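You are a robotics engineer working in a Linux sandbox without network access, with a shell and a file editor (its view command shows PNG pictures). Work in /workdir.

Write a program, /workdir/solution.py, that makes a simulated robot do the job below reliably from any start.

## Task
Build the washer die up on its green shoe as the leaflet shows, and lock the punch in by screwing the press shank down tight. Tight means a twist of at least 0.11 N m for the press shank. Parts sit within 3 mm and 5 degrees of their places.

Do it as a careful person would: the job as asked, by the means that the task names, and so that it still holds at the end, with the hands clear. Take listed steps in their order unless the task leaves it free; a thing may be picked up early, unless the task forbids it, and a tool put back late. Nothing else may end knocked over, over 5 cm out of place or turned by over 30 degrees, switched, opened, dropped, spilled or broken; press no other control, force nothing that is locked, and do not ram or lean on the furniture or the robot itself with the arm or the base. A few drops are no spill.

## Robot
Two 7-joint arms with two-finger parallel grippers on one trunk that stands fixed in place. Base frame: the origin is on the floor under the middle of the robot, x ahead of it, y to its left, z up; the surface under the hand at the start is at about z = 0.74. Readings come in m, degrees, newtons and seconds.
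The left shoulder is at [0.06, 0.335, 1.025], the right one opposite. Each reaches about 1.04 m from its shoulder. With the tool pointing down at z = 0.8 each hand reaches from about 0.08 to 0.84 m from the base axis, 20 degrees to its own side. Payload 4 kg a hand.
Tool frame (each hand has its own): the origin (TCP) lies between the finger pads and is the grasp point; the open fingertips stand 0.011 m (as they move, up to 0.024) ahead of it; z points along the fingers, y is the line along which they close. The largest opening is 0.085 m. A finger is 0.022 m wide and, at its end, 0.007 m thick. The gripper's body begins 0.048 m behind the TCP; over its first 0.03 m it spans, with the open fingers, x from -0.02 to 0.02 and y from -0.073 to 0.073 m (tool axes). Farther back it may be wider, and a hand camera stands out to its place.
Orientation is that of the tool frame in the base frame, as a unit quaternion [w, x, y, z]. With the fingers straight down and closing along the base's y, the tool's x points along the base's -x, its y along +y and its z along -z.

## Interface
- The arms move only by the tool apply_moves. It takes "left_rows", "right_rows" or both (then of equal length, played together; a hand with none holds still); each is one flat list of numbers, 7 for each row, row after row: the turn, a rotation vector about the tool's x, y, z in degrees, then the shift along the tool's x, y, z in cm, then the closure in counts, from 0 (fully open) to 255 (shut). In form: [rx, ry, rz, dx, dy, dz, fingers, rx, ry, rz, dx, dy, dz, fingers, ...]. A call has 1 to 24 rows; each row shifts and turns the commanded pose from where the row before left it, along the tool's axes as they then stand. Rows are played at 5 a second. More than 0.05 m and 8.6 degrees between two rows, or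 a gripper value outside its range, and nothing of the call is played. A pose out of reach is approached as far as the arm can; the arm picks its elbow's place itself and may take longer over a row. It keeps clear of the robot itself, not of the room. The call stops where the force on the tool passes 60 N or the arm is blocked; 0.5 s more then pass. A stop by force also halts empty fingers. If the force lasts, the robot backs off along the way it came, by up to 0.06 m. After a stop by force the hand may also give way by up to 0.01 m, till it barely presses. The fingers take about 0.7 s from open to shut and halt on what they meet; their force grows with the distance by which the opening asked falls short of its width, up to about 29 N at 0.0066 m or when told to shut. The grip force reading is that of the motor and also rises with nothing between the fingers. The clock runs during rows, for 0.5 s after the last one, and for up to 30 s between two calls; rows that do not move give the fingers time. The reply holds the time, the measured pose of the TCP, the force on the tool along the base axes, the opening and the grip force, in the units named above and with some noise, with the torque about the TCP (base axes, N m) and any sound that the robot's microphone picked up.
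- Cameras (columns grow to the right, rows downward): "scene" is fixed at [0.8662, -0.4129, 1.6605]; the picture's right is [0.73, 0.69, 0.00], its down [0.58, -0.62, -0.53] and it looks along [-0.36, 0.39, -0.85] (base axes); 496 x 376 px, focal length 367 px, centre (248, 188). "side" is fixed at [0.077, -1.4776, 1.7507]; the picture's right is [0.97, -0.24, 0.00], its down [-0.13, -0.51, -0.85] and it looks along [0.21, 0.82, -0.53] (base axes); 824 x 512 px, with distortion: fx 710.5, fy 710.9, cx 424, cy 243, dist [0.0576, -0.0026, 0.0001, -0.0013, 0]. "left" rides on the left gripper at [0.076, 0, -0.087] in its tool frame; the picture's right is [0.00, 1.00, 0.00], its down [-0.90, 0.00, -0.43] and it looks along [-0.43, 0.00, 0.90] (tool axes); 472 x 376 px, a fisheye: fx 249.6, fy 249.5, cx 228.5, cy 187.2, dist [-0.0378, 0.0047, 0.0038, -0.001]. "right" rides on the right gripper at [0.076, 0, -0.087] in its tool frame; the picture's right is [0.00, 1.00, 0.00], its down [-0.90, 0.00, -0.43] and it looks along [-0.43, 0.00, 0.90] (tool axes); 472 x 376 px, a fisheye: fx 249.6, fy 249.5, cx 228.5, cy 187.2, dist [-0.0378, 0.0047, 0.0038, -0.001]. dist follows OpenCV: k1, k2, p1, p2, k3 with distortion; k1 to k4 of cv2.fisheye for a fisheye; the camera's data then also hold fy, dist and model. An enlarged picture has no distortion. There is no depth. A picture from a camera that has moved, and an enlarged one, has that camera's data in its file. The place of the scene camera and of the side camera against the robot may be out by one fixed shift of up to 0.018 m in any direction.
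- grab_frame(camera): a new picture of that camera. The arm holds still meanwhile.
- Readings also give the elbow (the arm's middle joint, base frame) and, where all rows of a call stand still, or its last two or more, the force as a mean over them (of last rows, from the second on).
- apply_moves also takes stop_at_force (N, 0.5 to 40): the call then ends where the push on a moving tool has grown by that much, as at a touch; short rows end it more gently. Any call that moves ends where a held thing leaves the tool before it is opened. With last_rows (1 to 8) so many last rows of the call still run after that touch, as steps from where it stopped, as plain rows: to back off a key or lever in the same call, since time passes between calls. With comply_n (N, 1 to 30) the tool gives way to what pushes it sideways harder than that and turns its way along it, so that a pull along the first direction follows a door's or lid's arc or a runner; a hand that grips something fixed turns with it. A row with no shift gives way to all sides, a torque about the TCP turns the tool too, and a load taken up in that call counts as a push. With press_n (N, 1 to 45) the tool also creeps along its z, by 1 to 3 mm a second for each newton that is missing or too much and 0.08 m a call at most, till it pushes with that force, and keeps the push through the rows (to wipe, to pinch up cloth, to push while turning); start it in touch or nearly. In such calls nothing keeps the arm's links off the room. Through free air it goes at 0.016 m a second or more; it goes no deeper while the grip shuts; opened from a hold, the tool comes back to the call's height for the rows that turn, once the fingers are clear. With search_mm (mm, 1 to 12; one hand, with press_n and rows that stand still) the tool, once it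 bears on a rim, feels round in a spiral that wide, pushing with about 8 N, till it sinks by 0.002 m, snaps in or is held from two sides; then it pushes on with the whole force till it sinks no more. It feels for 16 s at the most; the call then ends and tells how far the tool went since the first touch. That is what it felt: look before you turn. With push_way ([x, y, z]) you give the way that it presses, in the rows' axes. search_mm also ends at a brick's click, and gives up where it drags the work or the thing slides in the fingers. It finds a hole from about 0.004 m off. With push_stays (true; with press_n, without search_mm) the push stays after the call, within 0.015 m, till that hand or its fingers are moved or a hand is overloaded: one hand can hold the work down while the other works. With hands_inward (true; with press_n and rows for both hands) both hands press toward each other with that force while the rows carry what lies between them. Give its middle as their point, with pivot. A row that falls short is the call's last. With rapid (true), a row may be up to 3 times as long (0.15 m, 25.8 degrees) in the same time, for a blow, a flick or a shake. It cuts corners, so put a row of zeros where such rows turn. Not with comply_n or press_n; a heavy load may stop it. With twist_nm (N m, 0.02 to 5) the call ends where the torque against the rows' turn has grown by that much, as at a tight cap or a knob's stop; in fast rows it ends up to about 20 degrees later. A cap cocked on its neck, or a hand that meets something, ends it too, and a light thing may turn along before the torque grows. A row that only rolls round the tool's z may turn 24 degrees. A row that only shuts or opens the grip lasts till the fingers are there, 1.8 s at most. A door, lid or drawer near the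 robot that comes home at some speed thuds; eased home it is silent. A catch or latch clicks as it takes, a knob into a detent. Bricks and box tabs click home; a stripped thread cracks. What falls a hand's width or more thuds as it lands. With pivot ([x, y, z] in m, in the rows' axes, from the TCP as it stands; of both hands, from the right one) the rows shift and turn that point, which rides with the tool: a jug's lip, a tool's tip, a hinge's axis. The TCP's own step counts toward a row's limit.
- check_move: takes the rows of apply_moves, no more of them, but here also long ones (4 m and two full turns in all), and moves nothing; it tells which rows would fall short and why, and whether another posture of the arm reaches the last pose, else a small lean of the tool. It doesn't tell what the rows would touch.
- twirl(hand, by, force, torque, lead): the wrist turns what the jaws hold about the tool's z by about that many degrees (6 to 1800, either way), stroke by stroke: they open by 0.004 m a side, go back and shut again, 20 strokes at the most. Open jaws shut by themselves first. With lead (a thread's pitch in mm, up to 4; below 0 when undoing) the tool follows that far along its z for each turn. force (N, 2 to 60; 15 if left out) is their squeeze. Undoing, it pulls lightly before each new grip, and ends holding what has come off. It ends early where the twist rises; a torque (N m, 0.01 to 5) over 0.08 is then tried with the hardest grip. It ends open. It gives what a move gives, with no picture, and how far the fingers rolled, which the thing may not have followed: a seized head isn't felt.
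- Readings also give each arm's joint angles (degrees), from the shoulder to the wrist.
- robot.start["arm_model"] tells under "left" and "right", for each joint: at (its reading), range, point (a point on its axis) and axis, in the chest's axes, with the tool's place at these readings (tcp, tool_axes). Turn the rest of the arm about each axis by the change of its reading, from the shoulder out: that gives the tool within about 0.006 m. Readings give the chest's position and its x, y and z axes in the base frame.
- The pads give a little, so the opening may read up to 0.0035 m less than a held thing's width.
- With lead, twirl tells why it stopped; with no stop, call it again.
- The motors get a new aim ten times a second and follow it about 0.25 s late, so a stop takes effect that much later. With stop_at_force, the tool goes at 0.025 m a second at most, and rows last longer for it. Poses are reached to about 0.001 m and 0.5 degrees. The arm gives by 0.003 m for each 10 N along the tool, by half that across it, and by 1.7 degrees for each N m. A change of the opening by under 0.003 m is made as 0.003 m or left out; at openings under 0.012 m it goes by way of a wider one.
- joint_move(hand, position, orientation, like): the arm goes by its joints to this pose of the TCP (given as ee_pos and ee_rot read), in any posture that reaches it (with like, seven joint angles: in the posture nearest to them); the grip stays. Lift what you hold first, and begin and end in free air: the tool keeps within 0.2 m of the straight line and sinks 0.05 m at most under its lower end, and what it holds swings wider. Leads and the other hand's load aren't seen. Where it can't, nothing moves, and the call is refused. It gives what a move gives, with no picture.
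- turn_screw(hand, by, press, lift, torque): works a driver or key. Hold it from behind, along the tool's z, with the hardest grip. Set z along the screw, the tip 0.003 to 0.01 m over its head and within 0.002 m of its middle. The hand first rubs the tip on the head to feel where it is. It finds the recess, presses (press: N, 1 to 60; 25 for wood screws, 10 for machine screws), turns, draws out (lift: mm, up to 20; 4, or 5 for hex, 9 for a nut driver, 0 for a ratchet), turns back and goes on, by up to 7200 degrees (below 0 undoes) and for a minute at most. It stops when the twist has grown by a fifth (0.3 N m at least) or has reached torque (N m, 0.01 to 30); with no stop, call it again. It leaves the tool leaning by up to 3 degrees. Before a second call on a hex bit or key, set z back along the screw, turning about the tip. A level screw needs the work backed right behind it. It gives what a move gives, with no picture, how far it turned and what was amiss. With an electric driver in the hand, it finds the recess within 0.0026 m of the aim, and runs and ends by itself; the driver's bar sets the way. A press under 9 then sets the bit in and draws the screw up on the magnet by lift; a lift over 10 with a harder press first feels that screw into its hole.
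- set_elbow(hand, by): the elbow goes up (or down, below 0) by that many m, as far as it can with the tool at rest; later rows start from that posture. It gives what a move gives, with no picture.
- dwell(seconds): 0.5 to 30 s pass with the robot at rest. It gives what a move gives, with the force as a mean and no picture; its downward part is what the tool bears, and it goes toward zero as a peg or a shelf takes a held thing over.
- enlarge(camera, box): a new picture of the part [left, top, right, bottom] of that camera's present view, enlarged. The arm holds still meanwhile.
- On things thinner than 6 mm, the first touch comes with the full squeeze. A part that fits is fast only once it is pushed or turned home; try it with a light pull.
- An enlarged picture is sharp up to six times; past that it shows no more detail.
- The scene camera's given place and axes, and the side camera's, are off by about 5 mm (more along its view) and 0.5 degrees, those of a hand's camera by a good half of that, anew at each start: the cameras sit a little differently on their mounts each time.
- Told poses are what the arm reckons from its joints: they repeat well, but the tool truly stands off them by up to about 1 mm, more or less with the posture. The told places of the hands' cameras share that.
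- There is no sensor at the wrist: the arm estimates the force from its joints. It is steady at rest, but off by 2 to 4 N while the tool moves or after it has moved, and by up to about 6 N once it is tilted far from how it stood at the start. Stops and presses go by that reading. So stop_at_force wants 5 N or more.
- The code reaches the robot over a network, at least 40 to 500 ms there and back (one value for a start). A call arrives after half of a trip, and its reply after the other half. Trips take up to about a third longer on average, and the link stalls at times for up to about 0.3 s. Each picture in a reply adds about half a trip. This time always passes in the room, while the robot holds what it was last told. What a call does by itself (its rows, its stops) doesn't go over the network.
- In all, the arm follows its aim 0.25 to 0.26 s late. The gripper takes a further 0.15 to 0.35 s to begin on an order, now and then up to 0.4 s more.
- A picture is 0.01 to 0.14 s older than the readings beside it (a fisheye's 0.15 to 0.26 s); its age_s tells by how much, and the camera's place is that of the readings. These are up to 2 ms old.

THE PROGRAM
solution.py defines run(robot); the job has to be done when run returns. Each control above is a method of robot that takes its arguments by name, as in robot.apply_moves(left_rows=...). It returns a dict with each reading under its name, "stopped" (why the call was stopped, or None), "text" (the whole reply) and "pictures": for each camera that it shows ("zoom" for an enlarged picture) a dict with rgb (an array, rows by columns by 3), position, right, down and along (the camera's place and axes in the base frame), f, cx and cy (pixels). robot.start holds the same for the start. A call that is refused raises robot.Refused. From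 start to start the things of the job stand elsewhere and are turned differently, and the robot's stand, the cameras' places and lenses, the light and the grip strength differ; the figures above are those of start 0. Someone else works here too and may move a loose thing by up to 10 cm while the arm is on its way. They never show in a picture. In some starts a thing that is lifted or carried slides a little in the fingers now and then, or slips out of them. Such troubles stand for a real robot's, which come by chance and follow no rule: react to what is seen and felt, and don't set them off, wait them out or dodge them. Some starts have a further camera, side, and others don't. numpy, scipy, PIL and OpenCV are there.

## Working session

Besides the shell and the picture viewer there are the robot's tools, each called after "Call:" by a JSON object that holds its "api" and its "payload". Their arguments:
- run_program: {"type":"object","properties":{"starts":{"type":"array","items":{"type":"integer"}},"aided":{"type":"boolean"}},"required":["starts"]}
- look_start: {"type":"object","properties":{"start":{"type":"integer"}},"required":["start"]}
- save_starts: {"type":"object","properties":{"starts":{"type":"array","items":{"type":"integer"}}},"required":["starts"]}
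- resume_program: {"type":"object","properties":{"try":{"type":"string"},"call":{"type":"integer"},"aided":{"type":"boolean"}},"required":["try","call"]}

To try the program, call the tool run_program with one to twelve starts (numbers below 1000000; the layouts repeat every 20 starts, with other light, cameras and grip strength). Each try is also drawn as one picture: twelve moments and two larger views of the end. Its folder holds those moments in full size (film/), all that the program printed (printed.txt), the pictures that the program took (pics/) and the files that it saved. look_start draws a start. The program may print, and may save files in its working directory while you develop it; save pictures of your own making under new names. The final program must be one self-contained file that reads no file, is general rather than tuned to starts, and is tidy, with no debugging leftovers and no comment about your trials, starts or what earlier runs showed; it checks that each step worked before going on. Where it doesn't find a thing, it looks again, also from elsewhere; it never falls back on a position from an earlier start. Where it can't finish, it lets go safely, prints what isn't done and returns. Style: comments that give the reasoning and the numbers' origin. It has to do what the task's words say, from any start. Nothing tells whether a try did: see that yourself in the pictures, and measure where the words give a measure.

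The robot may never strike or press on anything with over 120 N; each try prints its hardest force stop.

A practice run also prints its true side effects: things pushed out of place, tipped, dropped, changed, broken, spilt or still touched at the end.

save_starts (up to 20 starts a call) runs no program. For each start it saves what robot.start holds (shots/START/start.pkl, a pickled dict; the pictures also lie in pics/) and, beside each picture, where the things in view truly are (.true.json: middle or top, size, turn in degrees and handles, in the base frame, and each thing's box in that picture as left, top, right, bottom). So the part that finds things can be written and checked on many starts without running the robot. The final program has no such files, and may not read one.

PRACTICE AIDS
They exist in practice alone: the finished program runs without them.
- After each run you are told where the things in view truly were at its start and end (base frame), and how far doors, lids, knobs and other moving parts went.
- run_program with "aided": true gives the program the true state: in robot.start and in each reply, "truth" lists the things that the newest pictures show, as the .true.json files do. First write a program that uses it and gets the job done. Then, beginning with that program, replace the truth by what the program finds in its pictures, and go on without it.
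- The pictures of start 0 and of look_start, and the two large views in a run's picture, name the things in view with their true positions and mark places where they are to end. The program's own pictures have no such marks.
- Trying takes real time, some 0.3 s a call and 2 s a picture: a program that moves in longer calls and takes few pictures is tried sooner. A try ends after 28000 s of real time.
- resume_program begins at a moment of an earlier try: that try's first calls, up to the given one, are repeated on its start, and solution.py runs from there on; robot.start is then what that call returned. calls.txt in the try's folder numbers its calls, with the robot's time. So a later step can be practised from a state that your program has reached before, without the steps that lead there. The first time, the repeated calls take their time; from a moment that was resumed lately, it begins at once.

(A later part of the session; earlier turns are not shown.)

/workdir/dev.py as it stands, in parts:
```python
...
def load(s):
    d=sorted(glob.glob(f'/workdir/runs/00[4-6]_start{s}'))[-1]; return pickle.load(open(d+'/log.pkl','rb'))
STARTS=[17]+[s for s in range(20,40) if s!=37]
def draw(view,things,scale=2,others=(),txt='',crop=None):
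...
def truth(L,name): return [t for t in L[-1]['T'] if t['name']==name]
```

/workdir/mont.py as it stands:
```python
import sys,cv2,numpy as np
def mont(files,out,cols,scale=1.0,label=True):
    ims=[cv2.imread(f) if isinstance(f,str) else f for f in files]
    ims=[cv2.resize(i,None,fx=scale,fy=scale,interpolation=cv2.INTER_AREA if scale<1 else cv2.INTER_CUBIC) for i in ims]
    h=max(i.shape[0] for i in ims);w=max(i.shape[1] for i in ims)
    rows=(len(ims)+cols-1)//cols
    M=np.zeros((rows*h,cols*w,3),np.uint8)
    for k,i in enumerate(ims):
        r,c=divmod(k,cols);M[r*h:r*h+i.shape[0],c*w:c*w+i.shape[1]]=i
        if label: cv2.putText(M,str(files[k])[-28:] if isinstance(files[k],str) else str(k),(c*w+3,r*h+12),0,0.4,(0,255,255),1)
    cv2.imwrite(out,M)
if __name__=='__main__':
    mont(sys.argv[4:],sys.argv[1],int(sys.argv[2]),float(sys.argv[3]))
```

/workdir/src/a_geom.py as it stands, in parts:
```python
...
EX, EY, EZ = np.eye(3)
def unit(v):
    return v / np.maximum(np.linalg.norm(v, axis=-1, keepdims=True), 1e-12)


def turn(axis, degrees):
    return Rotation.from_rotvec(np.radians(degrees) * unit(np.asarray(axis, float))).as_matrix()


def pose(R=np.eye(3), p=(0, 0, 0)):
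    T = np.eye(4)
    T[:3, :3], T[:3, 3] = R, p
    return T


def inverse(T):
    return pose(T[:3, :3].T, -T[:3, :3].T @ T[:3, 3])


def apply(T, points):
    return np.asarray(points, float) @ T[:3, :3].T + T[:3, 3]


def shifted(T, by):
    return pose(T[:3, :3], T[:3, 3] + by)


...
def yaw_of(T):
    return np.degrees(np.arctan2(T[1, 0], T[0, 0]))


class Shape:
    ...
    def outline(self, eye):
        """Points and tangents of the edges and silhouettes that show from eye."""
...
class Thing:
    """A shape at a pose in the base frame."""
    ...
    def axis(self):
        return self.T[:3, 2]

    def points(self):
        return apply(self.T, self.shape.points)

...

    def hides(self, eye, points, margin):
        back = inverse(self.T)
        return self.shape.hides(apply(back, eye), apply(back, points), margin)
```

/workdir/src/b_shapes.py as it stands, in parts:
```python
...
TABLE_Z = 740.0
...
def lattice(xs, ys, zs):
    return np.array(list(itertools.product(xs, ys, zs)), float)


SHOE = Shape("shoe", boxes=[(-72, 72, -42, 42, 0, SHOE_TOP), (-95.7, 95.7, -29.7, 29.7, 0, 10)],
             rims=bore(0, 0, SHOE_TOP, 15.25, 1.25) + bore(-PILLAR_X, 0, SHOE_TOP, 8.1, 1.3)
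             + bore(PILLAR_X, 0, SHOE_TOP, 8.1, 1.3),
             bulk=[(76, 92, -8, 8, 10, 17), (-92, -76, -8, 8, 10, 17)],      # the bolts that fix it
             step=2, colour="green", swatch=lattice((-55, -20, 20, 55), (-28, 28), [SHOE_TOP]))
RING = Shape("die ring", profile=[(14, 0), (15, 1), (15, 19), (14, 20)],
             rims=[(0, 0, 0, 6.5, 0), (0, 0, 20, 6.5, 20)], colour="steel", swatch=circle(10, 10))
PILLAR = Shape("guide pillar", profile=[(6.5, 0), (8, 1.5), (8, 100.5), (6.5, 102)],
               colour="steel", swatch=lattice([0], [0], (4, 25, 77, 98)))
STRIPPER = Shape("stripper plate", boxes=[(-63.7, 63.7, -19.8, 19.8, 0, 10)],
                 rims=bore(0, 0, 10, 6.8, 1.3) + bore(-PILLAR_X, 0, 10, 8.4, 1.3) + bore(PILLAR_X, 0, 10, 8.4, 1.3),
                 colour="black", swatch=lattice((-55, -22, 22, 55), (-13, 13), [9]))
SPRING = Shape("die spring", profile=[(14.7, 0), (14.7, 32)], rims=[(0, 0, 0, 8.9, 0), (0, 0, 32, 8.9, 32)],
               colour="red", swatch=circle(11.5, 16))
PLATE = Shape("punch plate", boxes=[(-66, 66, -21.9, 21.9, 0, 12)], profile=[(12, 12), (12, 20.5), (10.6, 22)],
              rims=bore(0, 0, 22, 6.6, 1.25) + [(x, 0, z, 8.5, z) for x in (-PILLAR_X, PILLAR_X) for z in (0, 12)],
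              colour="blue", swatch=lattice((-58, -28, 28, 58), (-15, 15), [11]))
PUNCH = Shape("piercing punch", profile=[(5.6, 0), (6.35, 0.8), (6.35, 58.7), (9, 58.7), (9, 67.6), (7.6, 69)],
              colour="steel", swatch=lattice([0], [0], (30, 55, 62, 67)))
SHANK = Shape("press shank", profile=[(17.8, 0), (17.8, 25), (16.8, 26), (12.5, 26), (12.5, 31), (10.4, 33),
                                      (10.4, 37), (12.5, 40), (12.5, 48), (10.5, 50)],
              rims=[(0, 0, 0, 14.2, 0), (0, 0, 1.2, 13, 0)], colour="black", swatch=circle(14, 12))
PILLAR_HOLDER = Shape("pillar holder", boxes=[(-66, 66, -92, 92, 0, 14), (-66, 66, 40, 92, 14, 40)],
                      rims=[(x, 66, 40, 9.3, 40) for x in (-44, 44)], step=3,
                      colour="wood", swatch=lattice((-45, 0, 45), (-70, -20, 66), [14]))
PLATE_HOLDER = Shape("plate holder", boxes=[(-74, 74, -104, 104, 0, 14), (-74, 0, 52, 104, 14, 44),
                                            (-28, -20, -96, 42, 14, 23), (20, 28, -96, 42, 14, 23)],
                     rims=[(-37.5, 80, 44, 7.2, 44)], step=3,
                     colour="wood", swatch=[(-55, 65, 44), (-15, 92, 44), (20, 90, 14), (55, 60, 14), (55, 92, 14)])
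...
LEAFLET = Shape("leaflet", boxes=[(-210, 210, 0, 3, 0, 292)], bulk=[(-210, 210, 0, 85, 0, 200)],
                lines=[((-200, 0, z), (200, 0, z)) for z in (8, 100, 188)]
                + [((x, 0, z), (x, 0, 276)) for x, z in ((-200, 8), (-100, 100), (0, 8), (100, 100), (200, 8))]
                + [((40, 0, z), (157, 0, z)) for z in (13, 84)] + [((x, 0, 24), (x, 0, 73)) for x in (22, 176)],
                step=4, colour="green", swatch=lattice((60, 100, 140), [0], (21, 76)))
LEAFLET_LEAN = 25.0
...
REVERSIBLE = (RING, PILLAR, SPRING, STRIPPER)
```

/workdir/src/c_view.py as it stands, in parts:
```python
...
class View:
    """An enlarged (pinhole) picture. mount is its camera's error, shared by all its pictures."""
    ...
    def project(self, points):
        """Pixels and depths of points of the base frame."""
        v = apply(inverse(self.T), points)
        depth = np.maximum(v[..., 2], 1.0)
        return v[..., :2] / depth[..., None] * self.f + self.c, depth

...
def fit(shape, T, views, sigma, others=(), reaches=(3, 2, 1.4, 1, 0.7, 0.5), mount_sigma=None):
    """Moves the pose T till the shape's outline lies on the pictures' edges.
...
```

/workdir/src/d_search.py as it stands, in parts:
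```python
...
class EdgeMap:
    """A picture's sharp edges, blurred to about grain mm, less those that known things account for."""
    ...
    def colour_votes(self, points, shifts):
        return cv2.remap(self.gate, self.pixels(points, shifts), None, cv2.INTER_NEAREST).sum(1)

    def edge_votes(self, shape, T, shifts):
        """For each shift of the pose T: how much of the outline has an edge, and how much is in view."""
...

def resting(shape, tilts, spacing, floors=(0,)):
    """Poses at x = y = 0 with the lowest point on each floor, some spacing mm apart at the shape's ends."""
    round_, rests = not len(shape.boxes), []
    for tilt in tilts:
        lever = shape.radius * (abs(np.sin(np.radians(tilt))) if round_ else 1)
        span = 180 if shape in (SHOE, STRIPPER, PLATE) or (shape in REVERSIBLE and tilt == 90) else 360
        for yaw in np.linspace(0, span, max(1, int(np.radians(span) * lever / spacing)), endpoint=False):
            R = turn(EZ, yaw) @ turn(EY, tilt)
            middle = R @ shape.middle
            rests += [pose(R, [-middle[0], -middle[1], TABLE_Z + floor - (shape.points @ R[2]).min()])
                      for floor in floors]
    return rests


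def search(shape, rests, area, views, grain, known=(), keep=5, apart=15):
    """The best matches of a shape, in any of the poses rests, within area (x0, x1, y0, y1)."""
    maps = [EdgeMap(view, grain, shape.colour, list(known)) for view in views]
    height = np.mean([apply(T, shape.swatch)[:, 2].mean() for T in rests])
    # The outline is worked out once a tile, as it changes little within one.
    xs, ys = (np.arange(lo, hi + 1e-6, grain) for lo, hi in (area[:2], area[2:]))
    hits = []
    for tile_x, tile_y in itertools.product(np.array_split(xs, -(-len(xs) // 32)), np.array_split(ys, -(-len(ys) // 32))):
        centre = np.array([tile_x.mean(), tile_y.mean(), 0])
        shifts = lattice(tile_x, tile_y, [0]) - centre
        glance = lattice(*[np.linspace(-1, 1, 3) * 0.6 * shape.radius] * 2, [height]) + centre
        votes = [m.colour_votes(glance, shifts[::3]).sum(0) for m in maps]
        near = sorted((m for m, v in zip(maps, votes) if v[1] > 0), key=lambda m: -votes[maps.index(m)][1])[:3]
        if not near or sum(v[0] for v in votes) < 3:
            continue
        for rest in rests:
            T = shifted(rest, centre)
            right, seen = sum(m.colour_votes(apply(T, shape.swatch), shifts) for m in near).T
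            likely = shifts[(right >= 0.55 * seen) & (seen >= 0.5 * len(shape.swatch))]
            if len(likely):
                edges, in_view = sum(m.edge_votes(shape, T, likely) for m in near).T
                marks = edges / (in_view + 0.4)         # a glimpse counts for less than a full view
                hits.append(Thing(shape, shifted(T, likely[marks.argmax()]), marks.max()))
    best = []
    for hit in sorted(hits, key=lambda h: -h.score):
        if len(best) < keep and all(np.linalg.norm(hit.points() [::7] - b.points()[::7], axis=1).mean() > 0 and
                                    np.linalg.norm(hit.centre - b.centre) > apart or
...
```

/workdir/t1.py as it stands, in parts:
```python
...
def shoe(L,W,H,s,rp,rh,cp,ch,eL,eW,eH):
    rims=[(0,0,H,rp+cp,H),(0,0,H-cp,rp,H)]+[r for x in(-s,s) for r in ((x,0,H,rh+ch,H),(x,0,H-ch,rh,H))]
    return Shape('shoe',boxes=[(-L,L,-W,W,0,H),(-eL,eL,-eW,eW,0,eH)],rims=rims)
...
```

```bash
cd /workdir; cat runs/016_start20/printed.txt | cut -c1-600 | sed 's/^\[(\[0.52.*(\(\[[^(]*\)$/   \1/'
```

```text
0.15 ['time_s: 470.7', 'right_contact_force: [0.0, 1.8, -0.9]', 'right_mean force: [-0.06, 1.52, -0.76]', 'right_ft_torque: [-0.26, -0.01, 0.0]', 'right_finger_gap: 0.0522', 'right_grasp_force: 0.1', 'fingers rolled: 682.0', 'strokes: 6', 'stopped: the twist at the wrist rose to the torque asked for'] [524.7 -48.6 859.3] [22.4, 43.4, -15.5, 79.7, 12.3, 59.4, -40.9]
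   [0.525, -0.049, 0.856], -76.0, 0, [0.831, 0.881])]
0.2 ['time_s: 482.9', 'right_contact_force: [-0.7, -1.2, 1.2]', 'right_mean force: [-0.47, -1.22, 1.01]', 'right_ft_torque: [0.05, -0.04, -0.06]', 'right_finger_gap: 0.0525', 'right_grasp_force: 0.1', 'fingers rolled: 2.0', 'strokes: 2', 'stopped: the twist at the wrist rose to the torque asked for'] [524.3 -48.8 859.4] [23.6, 42.9, -12.9, 80.2, 9.7, 58.7, -48.2]
   [0.525, -0.049, 0.856], -79.0, 0, [0.831, 0.881])]
0.3 ['time_s: 495.8', 'right_contact_force: [0.5, 0.4, -1.5]', 'right_mean force: [0.55, 0.38, -1.48]', 'right_ft_torque: [0.05, 0.1, -0.08]', 'right_finger_gap: 0.0529', 'right_grasp_force: 0.1', 'fingers rolled: 2.0', 'strokes: 2', 'stopped: the twist at the wrist rose to the torque asked for'] [524.3 -49.1 859.5] [25.1, 42.4, -9.9, 80.5, 7.0, 58.1, -56.5]
   [0.525, -0.049, 0.856], -79.0, 0, [0.831, 0.881])]
0.5 ['time_s: 508.7', 'right_contact_force: [1.0, -0.2, 0.0]', 'right_mean force: [0.92, -0.05, -0.03]', 'right_ft_torque: [-0.06, 0.19, -0.02]', 'right_finger_gap: 0.0536', 'right_grasp_force: 0.0', 'fingers rolled: 11.0', 'strokes: 2', 'stopped: the twist at the wrist rose to the torque asked for'] [524.2 -49.  859.6] [28.0, 41.9, -4.4, 81.0, 2.5, 57.5, -72.5]
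   [0.525, -0.05, 0.856], -81.0, 0, [0.831, 0.881])]
0.8 ['time_s: 543.9', 'right_contact_force: [0.0, -1.5, 0.8]', 'right_mean force: [-0.05, -1.22, 0.41]', 'right_ft_torque: [0.22, 0.01, -0.04]', 'right_finger_gap: 0.0529', 'right_grasp_force: 0.0', 'fingers rolled: 177.0', 'strokes: 4', 'stopped: the twist at the wrist rose to the torque asked for'] [524.9 -49.5 860.8] [35.8, 41.2, 9.4, 82.1, -8.8, 57.1, -99.4]
   [0.525, -0.05, 0.856], -82.0, 0, [0.831, 0.881])]
0.2 -1.3065216549428982 ['time_s: 546.4', 'right_contact_force: [1.4, -1.0, -0.5]', 'right_ft_torque: [0.19, 0.28, 0.15]', 'right_finger_gap: 0.0352', 'right_grasp_force: 42.8', "right joints allow a turn about the tool's z of: [110.0, -320.0]", 'stopped in row 3 (right hand): the torque grew by the amount asked; the commanded pose is now the measured one']
   [0.525, -0.05, 0.856], -83.0, 0, [0.831, 0.881])]
0.3 -0.8948356435587783 ['time_s: 550.0', 'right_contact_force: [1.1, 1.1, -0.1]', 'right_ft_torque: [-0.1, 0.26, -0.08]', 'right_finger_gap: 0.0352', 'right_grasp_force: 43.1', "right joints allow a turn about the tool's z of: [110.0, -330.0]", 'stopped in row 2 (right hand): the torque grew by the amount asked; the commanded pose is now the measured one']
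   [0.525, -0.05, 0.856], -82.0, 0, [0.831, 0.881])]
0.5 -1.3062256625763098 ['time_s: 554.2', 'right_contact_force: [1.4, 1.0, 1.0]', 'right_ft_torque: [0.01, 0.25, 0.05]', 'right_finger_gap: 0.0355', 'right_grasp_force: 42.7', "right joints allow a turn about the tool's z of: [110.0, -330.0]", 'stopped in row 3 (right hand): the torque grew by the amount asked; the commanded pose is now the measured one']
   [0.525, -0.05, 0.856], -82.0, 0, [0.831, 0.881])]
0.8 -28.695072758755373 ['time_s: 562.5', 'right_contact_force: [1.6, -0.1, -0.3]', 'right_ft_torque: [0.04, 0.02, 0.59]', 'right_finger_gap: 0.0352', 'right_grasp_force: 42.8', "right joints allow a turn about the tool's z of: [80.0, -360.0]"]
   [0.525, -0.05, 0.856], -83.0, 0, [0.831, 0.881])]
1.2 -29.25338190574925 ['time_s: 570.0', 'right_contact_force: [3.6, -1.8, -0.4]', 'right_ft_torque: [-0.08, -0.07, 0.55]', 'right_finger_gap: 0.0352', 'right_grasp_force: 42.9', "right joints allow a turn about the tool's z of: [50.0, -360.0]"]
   [0.525, -0.05, 0.856], -83.0, 0, [0.831, 0.881])]
```

```bash
cd /workdir; python3 - <<'E'
s=open('src/d_search.py').read()
a=s.index("def resting(")
s=s[:a]+'''def resting(shape, tilts, spacing, floors=(0,)):
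    """Poses at x = y = 0 with the lowest point on each floor, some spacing mm apart at the shape's ends."""
    round_, rests = not len(shape.boxes), []
    for tilt in tilts:
        lever = shape.radius * (abs(np.sin(np.radians(tilt))) if round_ else 1)
        span = 180 if shape in (SHOE, STRIPPER, PLATE) or (shape in REVERSIBLE and tilt == 90) else 360
        for yaw in np.linspace(0, span, max(1, int(np.radians(span) * lever / spacing)), endpoint=False):
            R = turn(EZ, yaw) @ turn(EY, tilt)
            middle = R @ shape.middle
            rests += [pose(R, [-middle[0], -middle[1], TABLE_Z + floor - (shape.points @ R[2]).min()])
                      for floor in floors]
    return rests


def ground(things, places):
    """How far over the table the flat tops of things stand at these places."""
    heights = np.zeros(len(places))
    for thing in things:
        if thing.axis[2] > 0.99:
            at = apply(inverse(thing.T), places)[:, :2]
            for box in thing.shape.boxes:
                over = ((at > box[:2, 0]) & (at < box[:2, 1])).all(1)
                heights = np.maximum(heights, over * (thing.T[2, 3] + box[2, 1] - TABLE_Z))
    return heights


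def search(shape, rests, area, views, grain, known=(), supports=(), keep=5, apart=15):
    """The best matches of a shape, in any of the poses rests, within area (x0, x1, y0, y1).

    Over supports the poses are raised to their tops. The matches' outlines lie apart mm apart at least.
    """
    maps = [EdgeMap(view, grain, shape.colour, list(known)) for view in views]
    height = np.mean([apply(T, shape.swatch)[:, 2].mean() for T in rests])
    # The outline is worked out once a tile, as it changes little within one.
    xs, ys = (np.arange(lo, hi + 1e-6, grain) for lo, hi in (area[:2], area[2:]))
    hits = []
    for tile_x, tile_y in itertools.product(*(np.array_split(v, -(-len(v) // 32)) for v in (xs, ys))):
        centre = np.array([tile_x.mean(), tile_y.mean(), 0])
        places = lattice(tile_x, tile_y, [0])
        shifts = places - centre + np.outer(ground(supports, places + TABLE_Z * EZ), EZ)
        glance = lattice(*[np.linspace(-1, 1, 3) * 0.6 * shape.radius] * 2, [height]) + centre
        votes = np.array([m.colour_votes(glance, shifts[::3]).sum(0) for m in maps])
        near = [maps[k] for k in np.argsort(-votes[:, 1])[:3] if votes[k, 1] > 0]
        if votes[:, 0].sum() < 3:
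            continue
        for rest in rests:
            T = shifted(rest, centre)
            right, seen = sum(m.colour_votes(apply(T, shape.swatch), shifts) for m in near).T
            likely = shifts[(right >= 0.55 * seen) & (seen >= 0.5 * len(shape.swatch))]
            if len(likely):
                edges, in_view = sum(m.edge_votes(shape, T, likely) for m in near).T
                marks = edges / (in_view + 0.4)         # a glimpse counts for less than a full view
                for _ in range(2):                      # two alike may share a tile
                    k = marks.argmax()
                    hits.append(Thing(shape, shifted(T, likely[k]), marks[k]))
                    marks[np.linalg.norm(likely - likely[k], axis=1) < 20] = -1
    best = []
    for hit in sorted(hits, key=lambda h: -h.score):
        if len(best) < keep and hit.score > 0 and all(hit.differs(other) > apart for other in best):
            best.append(hit)
    return best
'''
open('src/d_search.py','w').write(s)
s=open('src/a_geom.py').read()
s=s.replace('''    def hides(self, eye, points, margin):
        back''','''    def differs(self, other):
        """Roughly how far this thing's outline lies from that of another of its kind, in mm."""
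        mine, theirs = (t.points()[::len(t.shape.points) // 60 + 1] for t in (self, other))
        return np.linalg.norm(mine[:, None] - theirs, axis=2).min(1).max()

    def hides(self, eye, points, margin):
        back''')
open('src/a_geom.py','w').write(s)
E
cat > t6.py <<'E'
from dev import *
AREA=(200,880,-600,600)
def tr(L,n): return [np.array(t['centre'])*1000 for t in truth(L,n)]
FLAT=[5,5,1,.01,.01,4]
import os
W={}
for s in map(int,sys.argv[1:]) if len(sys.argv)>1 else STARTS:
    L=load(s);M={h:np.zeros(6) for h in('left','right')}
    for l in L[:-1]: l['v']=View(l['pic'],M[l['h']])
    V=[l['v'] for l in L if l['tag']=='survey'];known=[];out=f'{s}:'
    for S,fl,g in((SHOE,0,4),(PLATE,23,3),(STRIPPER,23,3),(PLATE_HOLDER,0,6),(PILLAR_HOLDER,0,6),(LEAFLET,0,5)):
        t1=time.time();area=AREA
        rests=resting(S,[0],1.6*g,[fl])
        if S is LEAFLET: rests=[pose(turn(EZ,y)@turn(EX,-LEAFLET_LEAN),[0,0,740]) for y in np.arange(-130,-50,2)];area=(520,950,-300,600)
        hs=search(S,rests,area,V,g,known,keep=4)
        fs=[fit(S,h.T,V,FLAT,known,reaches=(6,4,3,2)) for h in hs]
        if not fs: out+=f' {S.name} NONE';continue
        k=int(np.argmax([f.score for f in fs]));f=fs[k];known.append(f)
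        if S is SHOE:
            for h in M: 
                c=fit(SHOE,f.T,[l['v'] for l in L if l['tag']=='shoe' and l['h']==h],[10,10,.7,.01,.01,5],reaches=(6,4,3,2,1.4,1,.7,.5),mount_sigma=[2,2,3.5,.3,.3,.3]);out+=f' {c.T[:3,3]} {c.score:.2f}'
            known[-1]=c
        T=tr(L,{'leaflet':'washer die leaflet'}.get(S.name,S.name))
        c=f.centre if S is not LEAFLET else f.T[:3,3]+96.5*unit(f.T[:3,1]*[1,1,0])
        e=np.linalg.norm((c-T[0])[:2]) if T else -1
        out+=f' | {S.name[:3]+S.name[-3:]} e{e:.0f} k{k} {hs[0].score:.2f} f{f.score:.2f} {time.time()-t1:.0f}s'
    print(out,flush=True)
    pickle.dump((M,[(t.shape.name,t.T) for t in known]),open(f'v/w{s}.pkl','wb'))
E
export OMP_NUM_THREADS=1 OPENBLAS_NUM_THREADS=1; (python3 t6.py 17 20 21 22 23 24 25 26 27 28 > v/o1.txt 2>&1 &  python3 t6.py 29 30 31 32 33 34 35 36 38 39 > v/o2.txt 2>&1; wait); cat v/o1.txt v/o2.txt
```

```text
17: [575.83 100.74 738.94] 0.69 [574.57  99.85 739.82] 0.73 | shohoe e-1 k0 0.53 f0.57 2s | punate e1 k0 0.69 f0.57 1s | strate e1 k0 0.54 f0.52 3s | plader e1 k0 0.44 f0.49 9s | pilder e1 k0 0.53 f0.59 7s | lealet e4 k0 0.52 f0.57 1s
20: [525.46 -50.28 738.55] 0.66 [525.52 -49.79 740.02] 0.72 | shohoe e-1 k0 0.52 f0.47 2s | punate e1 k0 0.70 f0.65 1s | strate e1 k0 0.61 f0.68 3s | plader e0 k0 0.46 f0.70 9s | pilder e0 k0 0.61 f0.61 8s | lealet e3 k0 0.48 f0.51 1s
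21: [575.8   51.79 738.75] 0.75 [575.74  51.36 739.8 ] 0.73 | shohoe e-1 k0 0.46 f0.65 3s | punate e1 k0 0.65 f0.64 1s | strate e1 k0 0.60 f0.62 4s | plader e3 k0 0.42 f0.40 9s | pilder e2 k0 0.49 f0.49 8s | lealet e6 k0 0.53 f0.56 1s
22: [574.8  -99.86 739.15] 0.68 [575.11 -99.61 740.75] 0.73 | shohoe e-1 k0 0.57 f0.58 2s | punate e0 k0 0.68 f0.63 1s | strate e1 k0 0.53 f0.63 3s | plader e1 k0 0.47 f0.59 7s | pilder e0 k0 0.59 f0.53 6s | lealet e3 k0 0.52 f0.55 1s
23: [424.64 -49.03 739.82] 0.67 [424.81 -50.2  740.39] 0.67 | shohoe e-1 k0 0.49 f0.42 2s | punate e1 k0 0.65 f0.65 1s | strate e1 k0 0.40 f0.55 3s | plader e1 k0 0.47 f0.57 11s | pilder e1 k0 0.57 f0.57 9s | lealet e3 k0 0.50 f0.48 1s
24: [525.07   0.54 738.91] 0.70 [524.15   0.75 738.96] 0.67 | shohoe e-1 k0 0.54 f0.53 2s | punate e1 k0 0.66 f0.48 2s | strate e1 k0 0.51 f0.48 4s | plader e1 k0 0.40 f0.44 6s | pilder e1 k0 0.56 f0.60 4s | lealet e4 k0 0.46 f0.58 1s
25: [425.5   -0.18 738.73] 0.65 [425.82  -0.04 740.51] 0.74 | shohoe e-1 k0 0.57 f0.55 2s | punate e1 k0 0.64 f0.56 2s | strate e0 k0 0.42 f0.52 3s | plader e0 k0 0.44 f0.46 6s | pilder e2 k0 0.54 f0.52 5s | lealet e3 k0 0.49 f0.42 1s
26: [575.38  50.66 739.16] 0.64 [574.76  49.85 740.05] 0.75 | shohoe e-1 k0 0.50 f0.37 3s | punate e1 k0 0.68 f0.73 2s | strate e1 k0 0.60 f0.67 4s | plader e14 k1 0.53 f0.41 4s | pilder e1 k0 0.56 f0.47 3s | lealet e5 k0 0.56 f0.48 1s
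27: [424.02  -0.14 738.64] 0.72 [424.32  -0.55 738.83] 0.72 | shohoe e-1 k0 0.50 f0.45 2s | punate e1 k0 0.73 f0.75 2s | strate e2 k0 0.41 f0.62 3s | plader e1 k0 0.46 f0.68 6s | pilder e1 k0 0.62 f0.62 5s | lealet e4 k0 0.50 f0.48 1s
28: [474.81  51.57 738.27] 0.64 [474.94  50.62 739.46] 0.70 | shohoe e-1 k0 0.57 f0.48 2s | punate e1 k0 0.68 f0.70 1s | strate e0 k0 0.47 f0.62 3s | plader e1 k1 0.47 f0.61 10s | pilder e2 k0 0.55 f0.61 8s | lealet e1 k0 0.49 f0.48 1s
29: [474.5   -0.7  739.23] 0.69 [475.3   -0.24 739.23] 0.65 | shohoe e-1 k0 0.47 f0.43 2s | punate e1 k0 0.70 f0.70 1s | strate e1 k0 0.46 f0.64 3s | plader e1 k0 0.46 f0.63 7s | pilder e2 k0 0.58 f0.64 5s | lealet e4 k0 0.50 f0.45 1s
30: [474.42   0.07 738.81] 0.74 [475.5   -0.32 739.63] 0.73 | shohoe e-1 k0 0.41 f0.38 2s | punate e0 k0 0.67 f0.72 2s | strate e0 k0 0.52 f0.64 3s | plader e0 k1 0.47 f0.65 8s | pilder e0 k0 0.57 f0.52 6s | lealet e2 k0 0.49 f0.48 1s
31: [425.44  50.12 739.4 ] 0.69 [425.66  50.75 741.27] 0.72 | shohoe e-1 k0 0.56 f0.57 2s | punate e1 k0 0.54 f0.70 2s | strate e0 k0 0.40 f0.61 3s | plader e1 k0 0.46 f0.61 9s | pilder e0 k0 0.57 f0.63 8s | lealet e6 k0 0.44 f0.41 1s
32: [475.56  50.74 739.43] 0.71 [474.21  50.2  740.13] 0.66 | shohoe e-1 k0 0.42 f0.47 2s | punate e1 k0 0.69 f0.64 2s | strate e2 k0 0.40 f0.55 4s | plader e1 k0 0.42 f0.57 7s | pilder e1 k0 0.57 f0.56 5s | lealet e3 k0 0.51 f0.54 1s
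33: [424.69 -50.73 739.02] 0.74 [423.44 -50.88 740.38] 0.64 | shohoe e-1 k0 0.61 f0.54 2s | punate e3 k0 0.63 f0.63 1s | strate e2 k0 0.38 f0.62 3s | plader e3 k0 0.52 f0.59 11s | pilder e1 k0 0.55 f0.59 9s | lealet e2 k0 0.51 f0.45 1s
34: [423.76 -99.86 739.3 ] 0.71 [425.58 -99.68 740.28] 0.75 | shohoe e-1 k0 0.44 f0.51 2s | punate e0 k0 0.65 f0.75 1s | strate e1 k0 0.41 f0.65 3s | plader e0 k0 0.47 f0.62 10s | pilder e1 k0 0.60 f0.55 9s | lealet e2 k0 0.52 f0.51 1s
35: [524.52 -49.42 738.66] 0.71 [525.42 -50.63 739.98] 0.67 | shohoe e-1 k0 0.51 f0.52 2s | punate e1 k0 0.67 f0.61 2s | strate e0 k0 0.51 f0.63 4s | plader e1 k0 0.49 f0.62 5s | pilder e1 k0 0.54 f0.45 3s | lealet e3 k0 0.49 f0.50 1s
36: [525.01 -48.91 739.13] 0.69 [525.32 -50.06 740.35] 0.74 | shohoe e-1 k0 0.53 f0.46 2s | punate e0 k0 0.74 f0.58 1s | strate e1 k0 0.47 f0.61 3s | plader e1 k0 0.49 f0.42 7s | pilder e0 k0 0.54 f0.53 6s | lealet e3 k0 0.50 f0.62 1s
38: [424.69  -4.01 739.32] 0.28 [425.65  -0.6  741.07] 0.73 | shohoe e-1 k0 0.37 f0.46 2s | punate e1 k0 0.63 f0.67 2s | strate e1 k0 0.42 f0.60 4s | plader e1 k0 0.50 f0.64 6s | pilder e6 k0 0.58 f0.57 4s | lealet e6 k0 0.54 f0.43 1s
39: [525.72 -50.5  739.2 ] 0.73 [525.98 -49.91 740.06] 0.73 | shohoe e-1 k0 0.53 f0.47 2s | punate e1 k0 0.68 f0.61 2s | strate e2 k0 0.56 f0.63 3s | plader e1 k0 0.42 f0.58 3s | pilder e4 k0 0.52 f0.31 2s | lealet e6 k0 0.51 f0.60 1s
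```

```bash
cd /workdir; cat >> dev.py <<'E'
SH={v.name:v for v in list(globals().values()) if isinstance(v,Shape)}
def world(s):
    L=load(s);M,K=pickle.load(open(f'/workdir/v/w{s}.pkl','rb'))
    for l in L[:-1]: l['v']=View(l['pic'],M[l['h']])
    return L,[Thing(SH[n],T) for n,T in K]
E
python3 - <<'E'
from dev import *
ims=[]
L,K=world(38)
ims+=[draw(l['v'],K[:1],1) for l in L if l['tag']=='shoe' and l['h']=='left'][:4]
for s,i in((26,3),(39,4)):
    L,K=world(s);V=[l['v'] for l in L if l['tag']=='survey'];V.sort(key=lambda v:-len(v.outline(K[i].shape,K[i].T)[0]))
    ims+=[draw(v,[K[i]],1) for v in V[:2]]
mont(ims,'v/a.png',4,.7)
E
```

```text
(no output)
```

View /workdir/v/a.png

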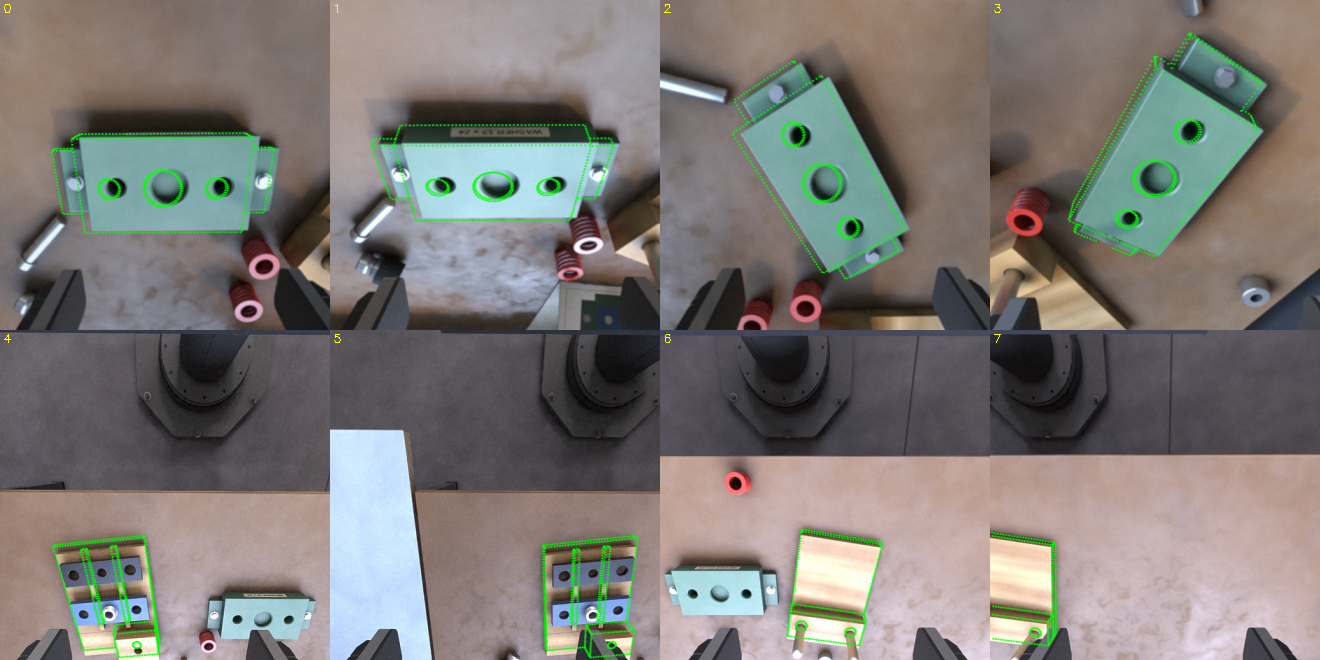

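```bash
cd /workdir; python3 - <<'E'
from dev import *
AREA=(200,880,-600,600)
for s,i in((26,3),(39,4),(38,4),(21,3)):
    L,K=world(s);V=[l['v'] for l in L if l['tag']=='survey'];S=K[i].shape;t=truth(L,S.name)[0];c=np.array(t['centre'])*1000
    print(s,c,t['yaw'])
    f=fit(S,pose(turn(EZ,t['yaw']),[*c[:2],740]),V,[5,5,1,.01,.01,4],K[:i],reaches=(2,1.5));print(' true fit',f.T[:3,3],yaw_of(f.T),f.score)
    hs=search(S,resting(S,[0],9.6),AREA,V,6,K[:i],keep=5,apart=8)
    for h in hs:
        o=f'  {h.T[:3,3]} {yaw_of(h.T):.0f} {h.score:.2f}'
        for re in((6,4,3,2),(4,3,2)):
            f=fit(S,h.T,V,[5,5,1,.01,.01,4],K[:i],reaches=re);o+=f' -> {f.T[:3,3]} {yaw_of(f.T):.0f} {f.score:.2f}'
        print(o)
E
```

```text
26 [ 556. -220.  762.] -84.0
 true fit [ 555.39 -220.12  740.71] -83.8506547864507 0.5818081001943104
  [ 554. -216.  740.] -86 0.53 -> [ 555.08 -218.38  739.92] -85 0.39 -> [ 554.58 -217.58  739.98] -86 0.37
  [ 554. -222.  740.] -81 0.49 -> [ 555.36 -220.16  740.78] -84 0.58 -> [ 554.82 -221.15  740.16] -83 0.40
  [ 554. -216.  740.] -90 0.39 -> [ 554.18 -216.32  740.09] -88 0.29 -> [ 554.09 -216.23  740.35] -89 0.27
  [ 542. -222.  740.] -81 0.33 -> [ 542.44 -221.53  740.45] -84 0.41 -> [ 541.9  -221.34  740.24] -83 0.36
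  [ 560. -228.  740.] -77 0.32 -> [ 559.4  -226.33  740.26] -79 0.25 -> [ 559.74 -227.17  740.48] -78 0.24
39 [528. 142. 760.] -99.0
 true fit [528.67 141.33 739.56] -99.07969523231705 0.47334742457206025
  [524. 144. 740.] -101 0.52 -> [524.21 141.95 738.55] -100 0.31 -> [523.51 142.22 738.67] -100 0.31
  [524. 138. 740.] -96 0.52 -> [528.01 139.62 740.86] -98 0.39 -> [526.25 138.33 740.32] -96 0.27
  [494. 120. 740.] 173 0.50 -> [492.28 120.91 738.19] 171 0.25 -> [493.31 120.69 738.44] 171 0.24
  [488. 126. 740.] 168 0.48 -> [487.82 123.95 737.71] 168 0.18 -> [487.67 124.79 738.73] 168 0.17
  [518. 144. 740.] 82 0.44 -> [520.05 142.86 738.45] 81 0.30 -> [519.55 143.02 738.57] 81 0.29
38 [457. 218. 760.] -120.0
 true fit [457.35 217.53 739.93] -120.21344579560589 0.12506964669778853
  [458. 222. 740.] -120 0.58 -> [456.39 223.66 738.8 ] -120 0.57 -> [456.39 223.57 738.74] -120 0.56
  [452. 222. 740.] -115 0.45 -> [455.96 223.57 739.16] -119 0.52 -> [453.46 222.48 739.56] -117 0.26
  [452. 222. 740.] -125 0.45 -> [453.17 222.09 739.59] -123 0.24 -> [452.73 222.04 739.41] -123 0.23
  [452. 228. 740.] 62 0.43 -> [451.44 226.66 738.58] 61 0.30 -> [451.21 227.1  738.87] 61 0.29
  [416. 216. 740.] 149 0.42 -> [416.95 216.24 738.85] 150 0.26 -> [416.88 216.26 738.87] 150 0.26
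21 [ 579. -179.  762.] -88.0
 true fit [ 578.67 -178.06  740.75] -88.06857631516743 0.5393899464617138
  [ 578. -174.  740.] -90 0.42 -> [ 579.   -176.36  739.13] -89 0.40 -> [ 578.59 -175.26  739.3 ] -90 0.34
  [ 578. -180.  740.] -86 0.42 -> [ 578.68 -177.96  740.68] -88 0.54 -> [ 578.66 -178.04  740.68] -88 0.54
  [ 578. -174.  740.] -94 0.29 -> [ 577.8  -173.77  740.57] -92 0.25 -> [ 577.96 -174.14  740.51] -93 0.22
  [ 584. -186.  740.] -81 0.29 -> [ 583.35 -183.58  739.66] -83 0.23 -> [ 583.7  -184.99  740.1 ] -82 0.20
  [ 440. -150.  740.] 0 0.29 -> [ 440.11 -151.18  740.52] 0 0.21 -> [ 440.   -151.06  740.52] 0 0.21
```

```bash
cd /workdir; cat >> src/d_search.py <<'E'


def around(point, reach):
    return point[0] - reach, point[0] + reach, point[1] - reach, point[1] + reach


def calibrate(shoe, views):
    """Works out a hand camera's mount error from its pictures of the shoe; gives the shoe as it sees it."""
    mount = views[0].mount
    mount[:] = 0
    # Each picture alone puts the shoe somewhere; a shift of the camera has to account for the differences.
    rests = [pose(turn(EZ, by) @ shoe.T[:3, :3], TABLE_Z * EZ) for by in (-2, -1, 0, 1, 2)]
    rows, seen = [np.c_[np.zeros((3, 2)), 0.2 * np.eye(3)]], [np.zeros(3)]
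    for view in views:
        for hit in search(SHOE, rests, around(shoe.centre, 20), [view], 2, keep=1):
            ray = hit.centre - view.T[:3, 3]
            rows.append(np.c_[np.eye(2), -(np.eye(3) - np.outer(ray, EZ) / ray[2])[:2] @ view.T[:3, :3]])
            seen.append(hit.T[:2, 3] - shoe.T[:2, 3])
    solved = np.linalg.lstsq(np.vstack(rows), np.concatenate(seen), rcond=None)[0]
    mount[:3] = solved[2:]
    # The told mount is good to about 3 mm and 0.3 degrees, the told height of the hand to under 1 mm.
    start = pose(shoe.T[:3, :3], [*(shoe.T[:2, 3] + solved[:2]), TABLE_Z])
    return fit(SHOE, start, views, [10, 10, 0.7, 0.01, 0.01, 5], reaches=(4, 3, 2, 1.4, 1, 0.7, 0.5),
               mount_sigma=[2, 2, 3.5, 0.3, 0.3, 0.3])
E
python3 - <<'E'
s=open('/workdir/t6.py').read()
s=s.replace("c=fit(SHOE,f.T,[l['v'] for l in L if l['tag']=='shoe' and l['h']==h],[10,10,.7,.01,.01,5],reaches=(6,4,3,2,1.4,1,.7,.5),mount_sigma=[2,2,3.5,.3,.3,.3])","c=calibrate(f,[l['v'] for l in L if l['tag']=='shoe' and l['h']==h])")
s=s.replace("keep=4)","keep=6,apart=8)").replace("f=fs[k];known","f=fit(S,fs[k].T,V,FLAT,known,reaches=(6,4,3,2));known")
open('/workdir/t6.py','w').write(s)
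E
cat > t7.py <<'E'
from dev import *
AREA=(200,880,-600,600)
for s in map(int,sys.argv[1:]) if len(sys.argv)>1 else STARTS:
    L,K=world(s);V=[l['v'] for l in L if l['tag']=='survey'];out=f'{s}:'
    sup=K[:5]
    for S,tilts,fl,n in((PILLAR,[0],[-30,0],2),(SPRING,[0,90],[0],2),(SHANK,[0,103,180],[0],1),(RING,[0,90],[0],1),(PUNCH,[0,87,180],[0],1)):
        t1=time.time()
        hs=search(S,resting(S,tilts,5,fl),AREA,V,3,K,sup,keep=4,apart=25)
        T=[np.array(t['centre'])*1000 for t in truth(L,S.name)]
        out+=f' | {S.name[-6:]}'
        for h in hs:
            e=min(np.linalg.norm(h.centre-t) for t in T)
            out+=f' {h.score:.2f}'+(f'[{e:.0f}]' if e<30 else '')
        out+=f' {time.time()-t1:.0f}s'
        K=K+[h for h in hs if min(np.linalg.norm(h.centre-t) for t in T)<10]
    print(out,flush=True)
E
export OMP_NUM_THREADS=1 OPENBLAS_NUM_THREADS=1; (python3 t6.py 17 20 21 22 23 24 25 26 27 28 > v/o1.txt 2>&1 &  python3 t6.py 29 30 31 32 33 34 35 36 38 39 > v/o2.txt 2>&1; wait); cat v/o1.txt v/o2.txt | sed 's/| shohoe.*| plader/| plader/; s/| lealet.*//'
```

```text
17: [575.88 100.75 739.27] 0.69 [574.56  99.83 740.  ] 0.73 | plader e1 k0 0.45 f0.49 9s | pilder e1 k0 0.53 f0.60 7s 
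20: [525.46 -50.29 738.43] 0.66 [525.52 -49.78 739.92] 0.72 | plader e0 k2 0.46 f0.71 9s | pilder e0 k0 0.61 f0.61 7s 
21: [575.95  51.68 739.13] 0.75 [575.72  51.34 740.14] 0.73 | plader e1 k1 0.42 f0.54 8s | pilder e2 k0 0.50 f0.52 7s 
22: [574.8  -99.86 739.19] 0.68 [575.1  -99.62 740.78] 0.73 | plader e1 k0 0.47 f0.59 7s | pilder e0 k0 0.59 f0.53 5s 
23: [424.65 -49.04 739.7 ] 0.67 [424.81 -50.19 740.3 ] 0.67 | plader e1 k0 0.47 f0.57 10s | pilder e1 k0 0.57 f0.57 9s 
24: [525.07   0.54 738.91] 0.70 [524.15   0.75 738.96] 0.66 | plader e1 k0 0.40 f0.44 6s | pilder e1 k0 0.56 f0.61 4s 
25: [425.49  -0.17 738.91] 0.65 [425.82  -0.04 740.63] 0.73 | plader e1 k4 0.44 f0.49 6s | pilder e2 k0 0.55 f0.52 5s 
26: [575.38  50.66 738.92] 0.64 [574.77  49.87 739.88] 0.76 | plader e1 k1 0.53 f0.59 4s | pilder e1 k0 0.56 f0.48 3s 
27: [424.02  -0.13 738.89] 0.72 [424.32  -0.57 739.12] 0.72 | plader e1 k1 0.45 f0.68 6s | pilder e1 k1 0.62 f0.62 4s 
28: [474.81  51.59 738.52] 0.63 [474.93  50.61 739.63] 0.71 | plader e1 k2 0.46 f0.61 10s | pilder e2 k2 0.55 f0.59 8s 
29: [474.5   -0.71 739.11] 0.69 [475.3   -0.22 739.09] 0.65 | plader e1 k0 0.46 f0.63 7s | pilder e2 k1 0.58 f0.64 5s 
30: [474.43   0.1  739.18] 0.74 [475.49  -0.34 739.92] 0.73 | plader e0 k1 0.47 f0.65 7s | pilder e0 k0 0.57 f0.50 6s 
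31: [425.45  50.12 739.37] 0.69 [425.67  50.75 741.24] 0.72 | plader e1 k0 0.46 f0.62 9s | pilder e0 k0 0.57 f0.63 7s 
32: [475.56  50.75 739.57] 0.72 [474.21  50.18 740.29] 0.66 | plader e1 k0 0.43 f0.57 7s | pilder e1 k0 0.57 f0.56 5s 
33: [424.69 -50.72 739.22] 0.74 [423.44 -50.88 740.66] 0.64 | plader e3 k0 0.52 f0.59 11s | pilder e1 k0 0.55 f0.58 9s 
34: [423.76 -99.86 739.25] 0.72 [425.58 -99.68 740.25] 0.75 | plader e0 k0 0.47 f0.62 10s | pilder e1 k0 0.60 f0.55 8s 
35: [520.62 -52.57 739.8 ] 0.15 [525.42 -50.64 740.21] 0.67 | plader e1 k1 0.49 f0.62 5s | pilder e6 k0 0.39 f0.31 3s 
36: [525.01 -48.91 739.21] 0.70 [525.32 -50.07 740.43] 0.74 | plader e1 k1 0.49 f0.55 7s | pilder e0 k0 0.54 f0.53 6s 
38: [424.68   0.47 739.41] 0.65 [425.65  -0.6  741.16] 0.73 | plader e1 k0 0.50 f0.64 6s | pilder e1 k0 0.56 f0.58 4s 
39: [525.71 -50.48 739.33] 0.73 [525.98 -49.92 740.21] 0.73 | plader e1 k0 0.42 f0.60 3s | pilder e1 k1 0.52 f0.50 2s 
```

```bash
cd /workdir; export OMP_NUM_THREADS=1 OPENBLAS_NUM_THREADS=1; (python3 t7.py 17 20 21 22 23 24 25 26 27 28 > v/o1.txt 2>&1 &  python3 t7.py 29 30 31 32 33 34 35 36 38 39 > v/o2.txt 2>&1; wait); cat v/o1.txt v/o2.txt
```

```text
17: | pillar 0.41 0.31[1] 0.31[3] 0.26 1s | spring 0.71[2] 0.67[1] 0.14[17] 0.06[18] 0s |  shank 0.27 0.22 0.22[2] 0.21 2s | e ring 0.43 0.40 0.39 0.37 2s |  punch 0.56[0] 0.25 0.24 0.24 7s
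20: | pillar 0.35 0.32[3] 0.30 0.28 1s | spring 0.58[1] 0.55[1] 0s |  shank 0.29[2] 0.19 0.18 0.17[19] 2s | e ring 0.76[0] 0.44 0.42 0.38 2s |  punch 0.52[1] 0.41 0.27 0.27 7s
21: | pillar 0.37 0.32[4] 0.31[4] 0.26 1s | spring 0.67[2] 0.56[3] 0.11[16] 0s |  shank 0.29 0.26 0.24 0.19 3s | e ring 0.71[2] 0.34 0.33 0.30 2s |  punch 0.51[2] 0.28 0.23 0.23 7s
22: | pillar 0.39 0.28[1] 0.28[2] 0.28 1s | spring 0.58[1] 0.54[1] 0.03[12] 0s |  shank 0.23[2] 0.21 0.21 0.20 3s | e ring 0.63[0] 0.36 0.35 0.33 2s |  punch 0.50[2] 0.27 0.25 0.24 8s
23: | pillar 0.36 0.32[1] 0.30 0.27[1] 0s | spring 0.78[1] 0.76[3] 0.08[15] 0.04[22] 0s |  shank 0.26 0.24 0.24 0.22 2s | e ring 0.85[2] 0.32 0.29 0.29 1s |  punch 0.48[2] 0.23 0.23 0.22 3s
24: | pillar 0.40 0.38[2] 0.38 0.37 1s | spring 0.76[1] 0.68[2] 0.08[15] 0s |  shank 0.43[0] 0.26 0.25 0.21 3s | e ring 0.74[1] 0.47 0.45 0.41 2s |  punch 0.42[3] 0.40 0.30 0.27 8s
25: | pillar 0.42 0.35[1] 0.29[2] 0.29 1s | spring 0.69[2] 0.60[0] 0.09[19] 0s |  shank 0.39 0.33 0.30 0.28 3s | e ring 0.77[2] 0.30 0.28 0.27 2s |  punch 0.52[3] 0.21 0.20 0.20 6s
26: | pillar 0.43[1] 0.32[1] 0.31 0.30 1s | spring 0.69[2] 0.66[1] 0.21[16] 0s |  shank 0.27 0.25 0.25 0.24 3s | e ring 0.74[2] 0.42 0.42 0.37 3s |  punch 0.48[2] 0.26 0.25 0.23 9s
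27: | pillar 0.49[2] 0.47[1] 0.36 0.27 1s | spring 0.82[1] 0.67[2] 0.09[14] 0s |  shank 0.31 0.30 0.27 0.25 3s | e ring 0.75[1] 0.34 0.33 0.33 2s |  punch 0.52[1] 0.24 0.24 0.23 7s
28: | pillar 0.36[1] 0.36 0.34[1] 0.32[30] 1s | spring 0.73[2] 0.71[1] 0.04[20] 0.02[16] 0s |  shank 0.34 0.34 0.25 0.24 2s | e ring 0.76[4] 0.41 0.37 0.34 2s |  punch 0.45[2] 0.25 0.24 0.23 6s
29: | pillar 0.41 0.39[1] 0.39[1] 0.28 1s | spring 0.76[1] 0.66[1] 0.09[17] 0.02[18] 0s |  shank 0.39 0.34 0.25[2] 0.25 2s | e ring 0.78[1] 0.39 0.35 0.35 2s |  punch 0.53[2] 0.24 0.23 0.23 7s
30: | pillar 0.42[1] 0.39 0.36[2] 0.34 1s | spring 0.79[1] 0.67[1] 0.13[18] 0.10[18] 0s |  shank 0.35 0.24[14] 0.23 0.23 3s | e ring 0.67[1] 0.42 0.39 0.38 2s |  punch 0.41[0] 0.22 0.22 0.22 7s
31: | pillar 0.42[1] 0.35 0.30 0.28 1s | spring 0.70[1] 0.64[0] 0.06[18] 0.02[18] 0s |  shank 0.40 0.40 0.30 0.30 2s | e ring 0.50[1] 0.29 0.28 0.25[24] 2s |  punch 0.46[4] 0.27 0.22 0.20 5s
32: | pillar 0.36 0.34[2] 0.32[2] 0.28 1s | spring 0.69[0] 0.60[1] 0.13[18] 0.06[18] 0s |  shank 0.29 0.26 0.26 0.25 3s | e ring 0.74[1] 0.37 0.36 0.32 2s |  punch 0.51[2] 0.24 0.23 0.22 8s
33: | pillar 0.30[1] 0.30 0.28 0.25 0s | spring 0.81[2] 0.61[2] 0.07[18] 0.06[18] 0s |  shank 0.26 0.23 0.21[2] 0.21 2s | e ring 0.79[2] 0.37 0.35 0.32 1s |  punch 0.42[3] 0.31 0.28 0.25 4s
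34: | pillar 0.40 0.36 0.28[2] 0.26 0s | spring 0.74[3] 0.71[0] 0.16[13] 0.08[18] 0s |  shank 0.25[2] 0.22 0.21 0.21 2s | e ring 0.29 0.29[1] 0.28 0.25 1s |  punch 0.48[2] 0.25 0.24 0.20 5s
35: | pillar 0.40 0.30 0.30 0.30 1s | spring 0.54[1] 0.32[9] 0.20[6] 0.15[17] 0s |  shank 0.23 0.23 0.23 0.22 4s | e ring 0.48 0.42 0.38 0.37 2s |  punch 0.54[3] 0.30 0.27 0.26 8s
36: | pillar 0.36 0.36 0.35 0.34[2] 1s | spring 0.81[0] 0.73[1] 0.16[15] 0.08[18] 0s |  shank 0.29 0.27 0.27 0.26 3s | e ring 0.56[1] 0.55 0.54 0.51 2s |  punch 0.37[1] 0.33 0.33 0.32 6s
38: | pillar 0.40[1] 0.33[2] 0.28 0.27 1s | spring 0.80[1] 0.76[1] 0.15[17] 0.14[16] 0s |  shank 0.27 0.26[1] 0.21 0.20 3s | e ring 0.68[1] 0.37 0.33 0.30 2s |  punch 0.34[5] 0.29 0.24 0.24 6s
39: | pillar 0.35[4] 0.35 0.33 0.32 1s | spring 0.65[2] 0.38[2] 0.06[12] 0s |  shank 0.24[4] 0.23 0.22 0.22 3s | e ring 0.70[3] 0.48 0.46 0.44 3s |  punch 0.50[3] 0.32 0.30 0.28 10s
```

```bash
cd /workdir; cat > t8.py <<'E'
from dev import *
AREA=(200,880,-600,600)
ims=[]
for s,S,tilts in((23,SHANK,[0,103,180]),(31,SHANK,[0,103,180]),(25,SHANK,[0,103,180]),(36,RING,[0,90]),(17,RING,[0,90]),(34,RING,[0,90])):
    L,K=world(s);V=[l['v'] for l in L if l['tag']=='survey']
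    hs=search(S,resting(S,tilts,5),AREA,V,3,K,K[:5],keep=5,apart=25)
    t=np.array(truth(L,S.name)[0]['centre'])*1000
    hs+=search(S,resting(S,tilts,5),around(t,4),V,3,K,K[:5],keep=1,apart=25) or hs[:1]
    for h in hs:
        f=fit(S,h.T,V,[4,4,3,8,8,8],K,reaches=(2.5,2,1.5))
        v=min(V,key=lambda v:np.abs(v.project(h.centre)[0]-236).max())
        im=draw(v,[f],3,crop=45);im=cv2.resize(im,(210,210));cv2.putText(im,f'{h.centre[:2].round()} {h.score:.2f} {f.score:.2f}',(2,14),0,.42,(0,255,255));ims.append(im)
mont(ims,'v/a.png',6,1,False)
E
python3 t8.py
```

```text
(no output)
```

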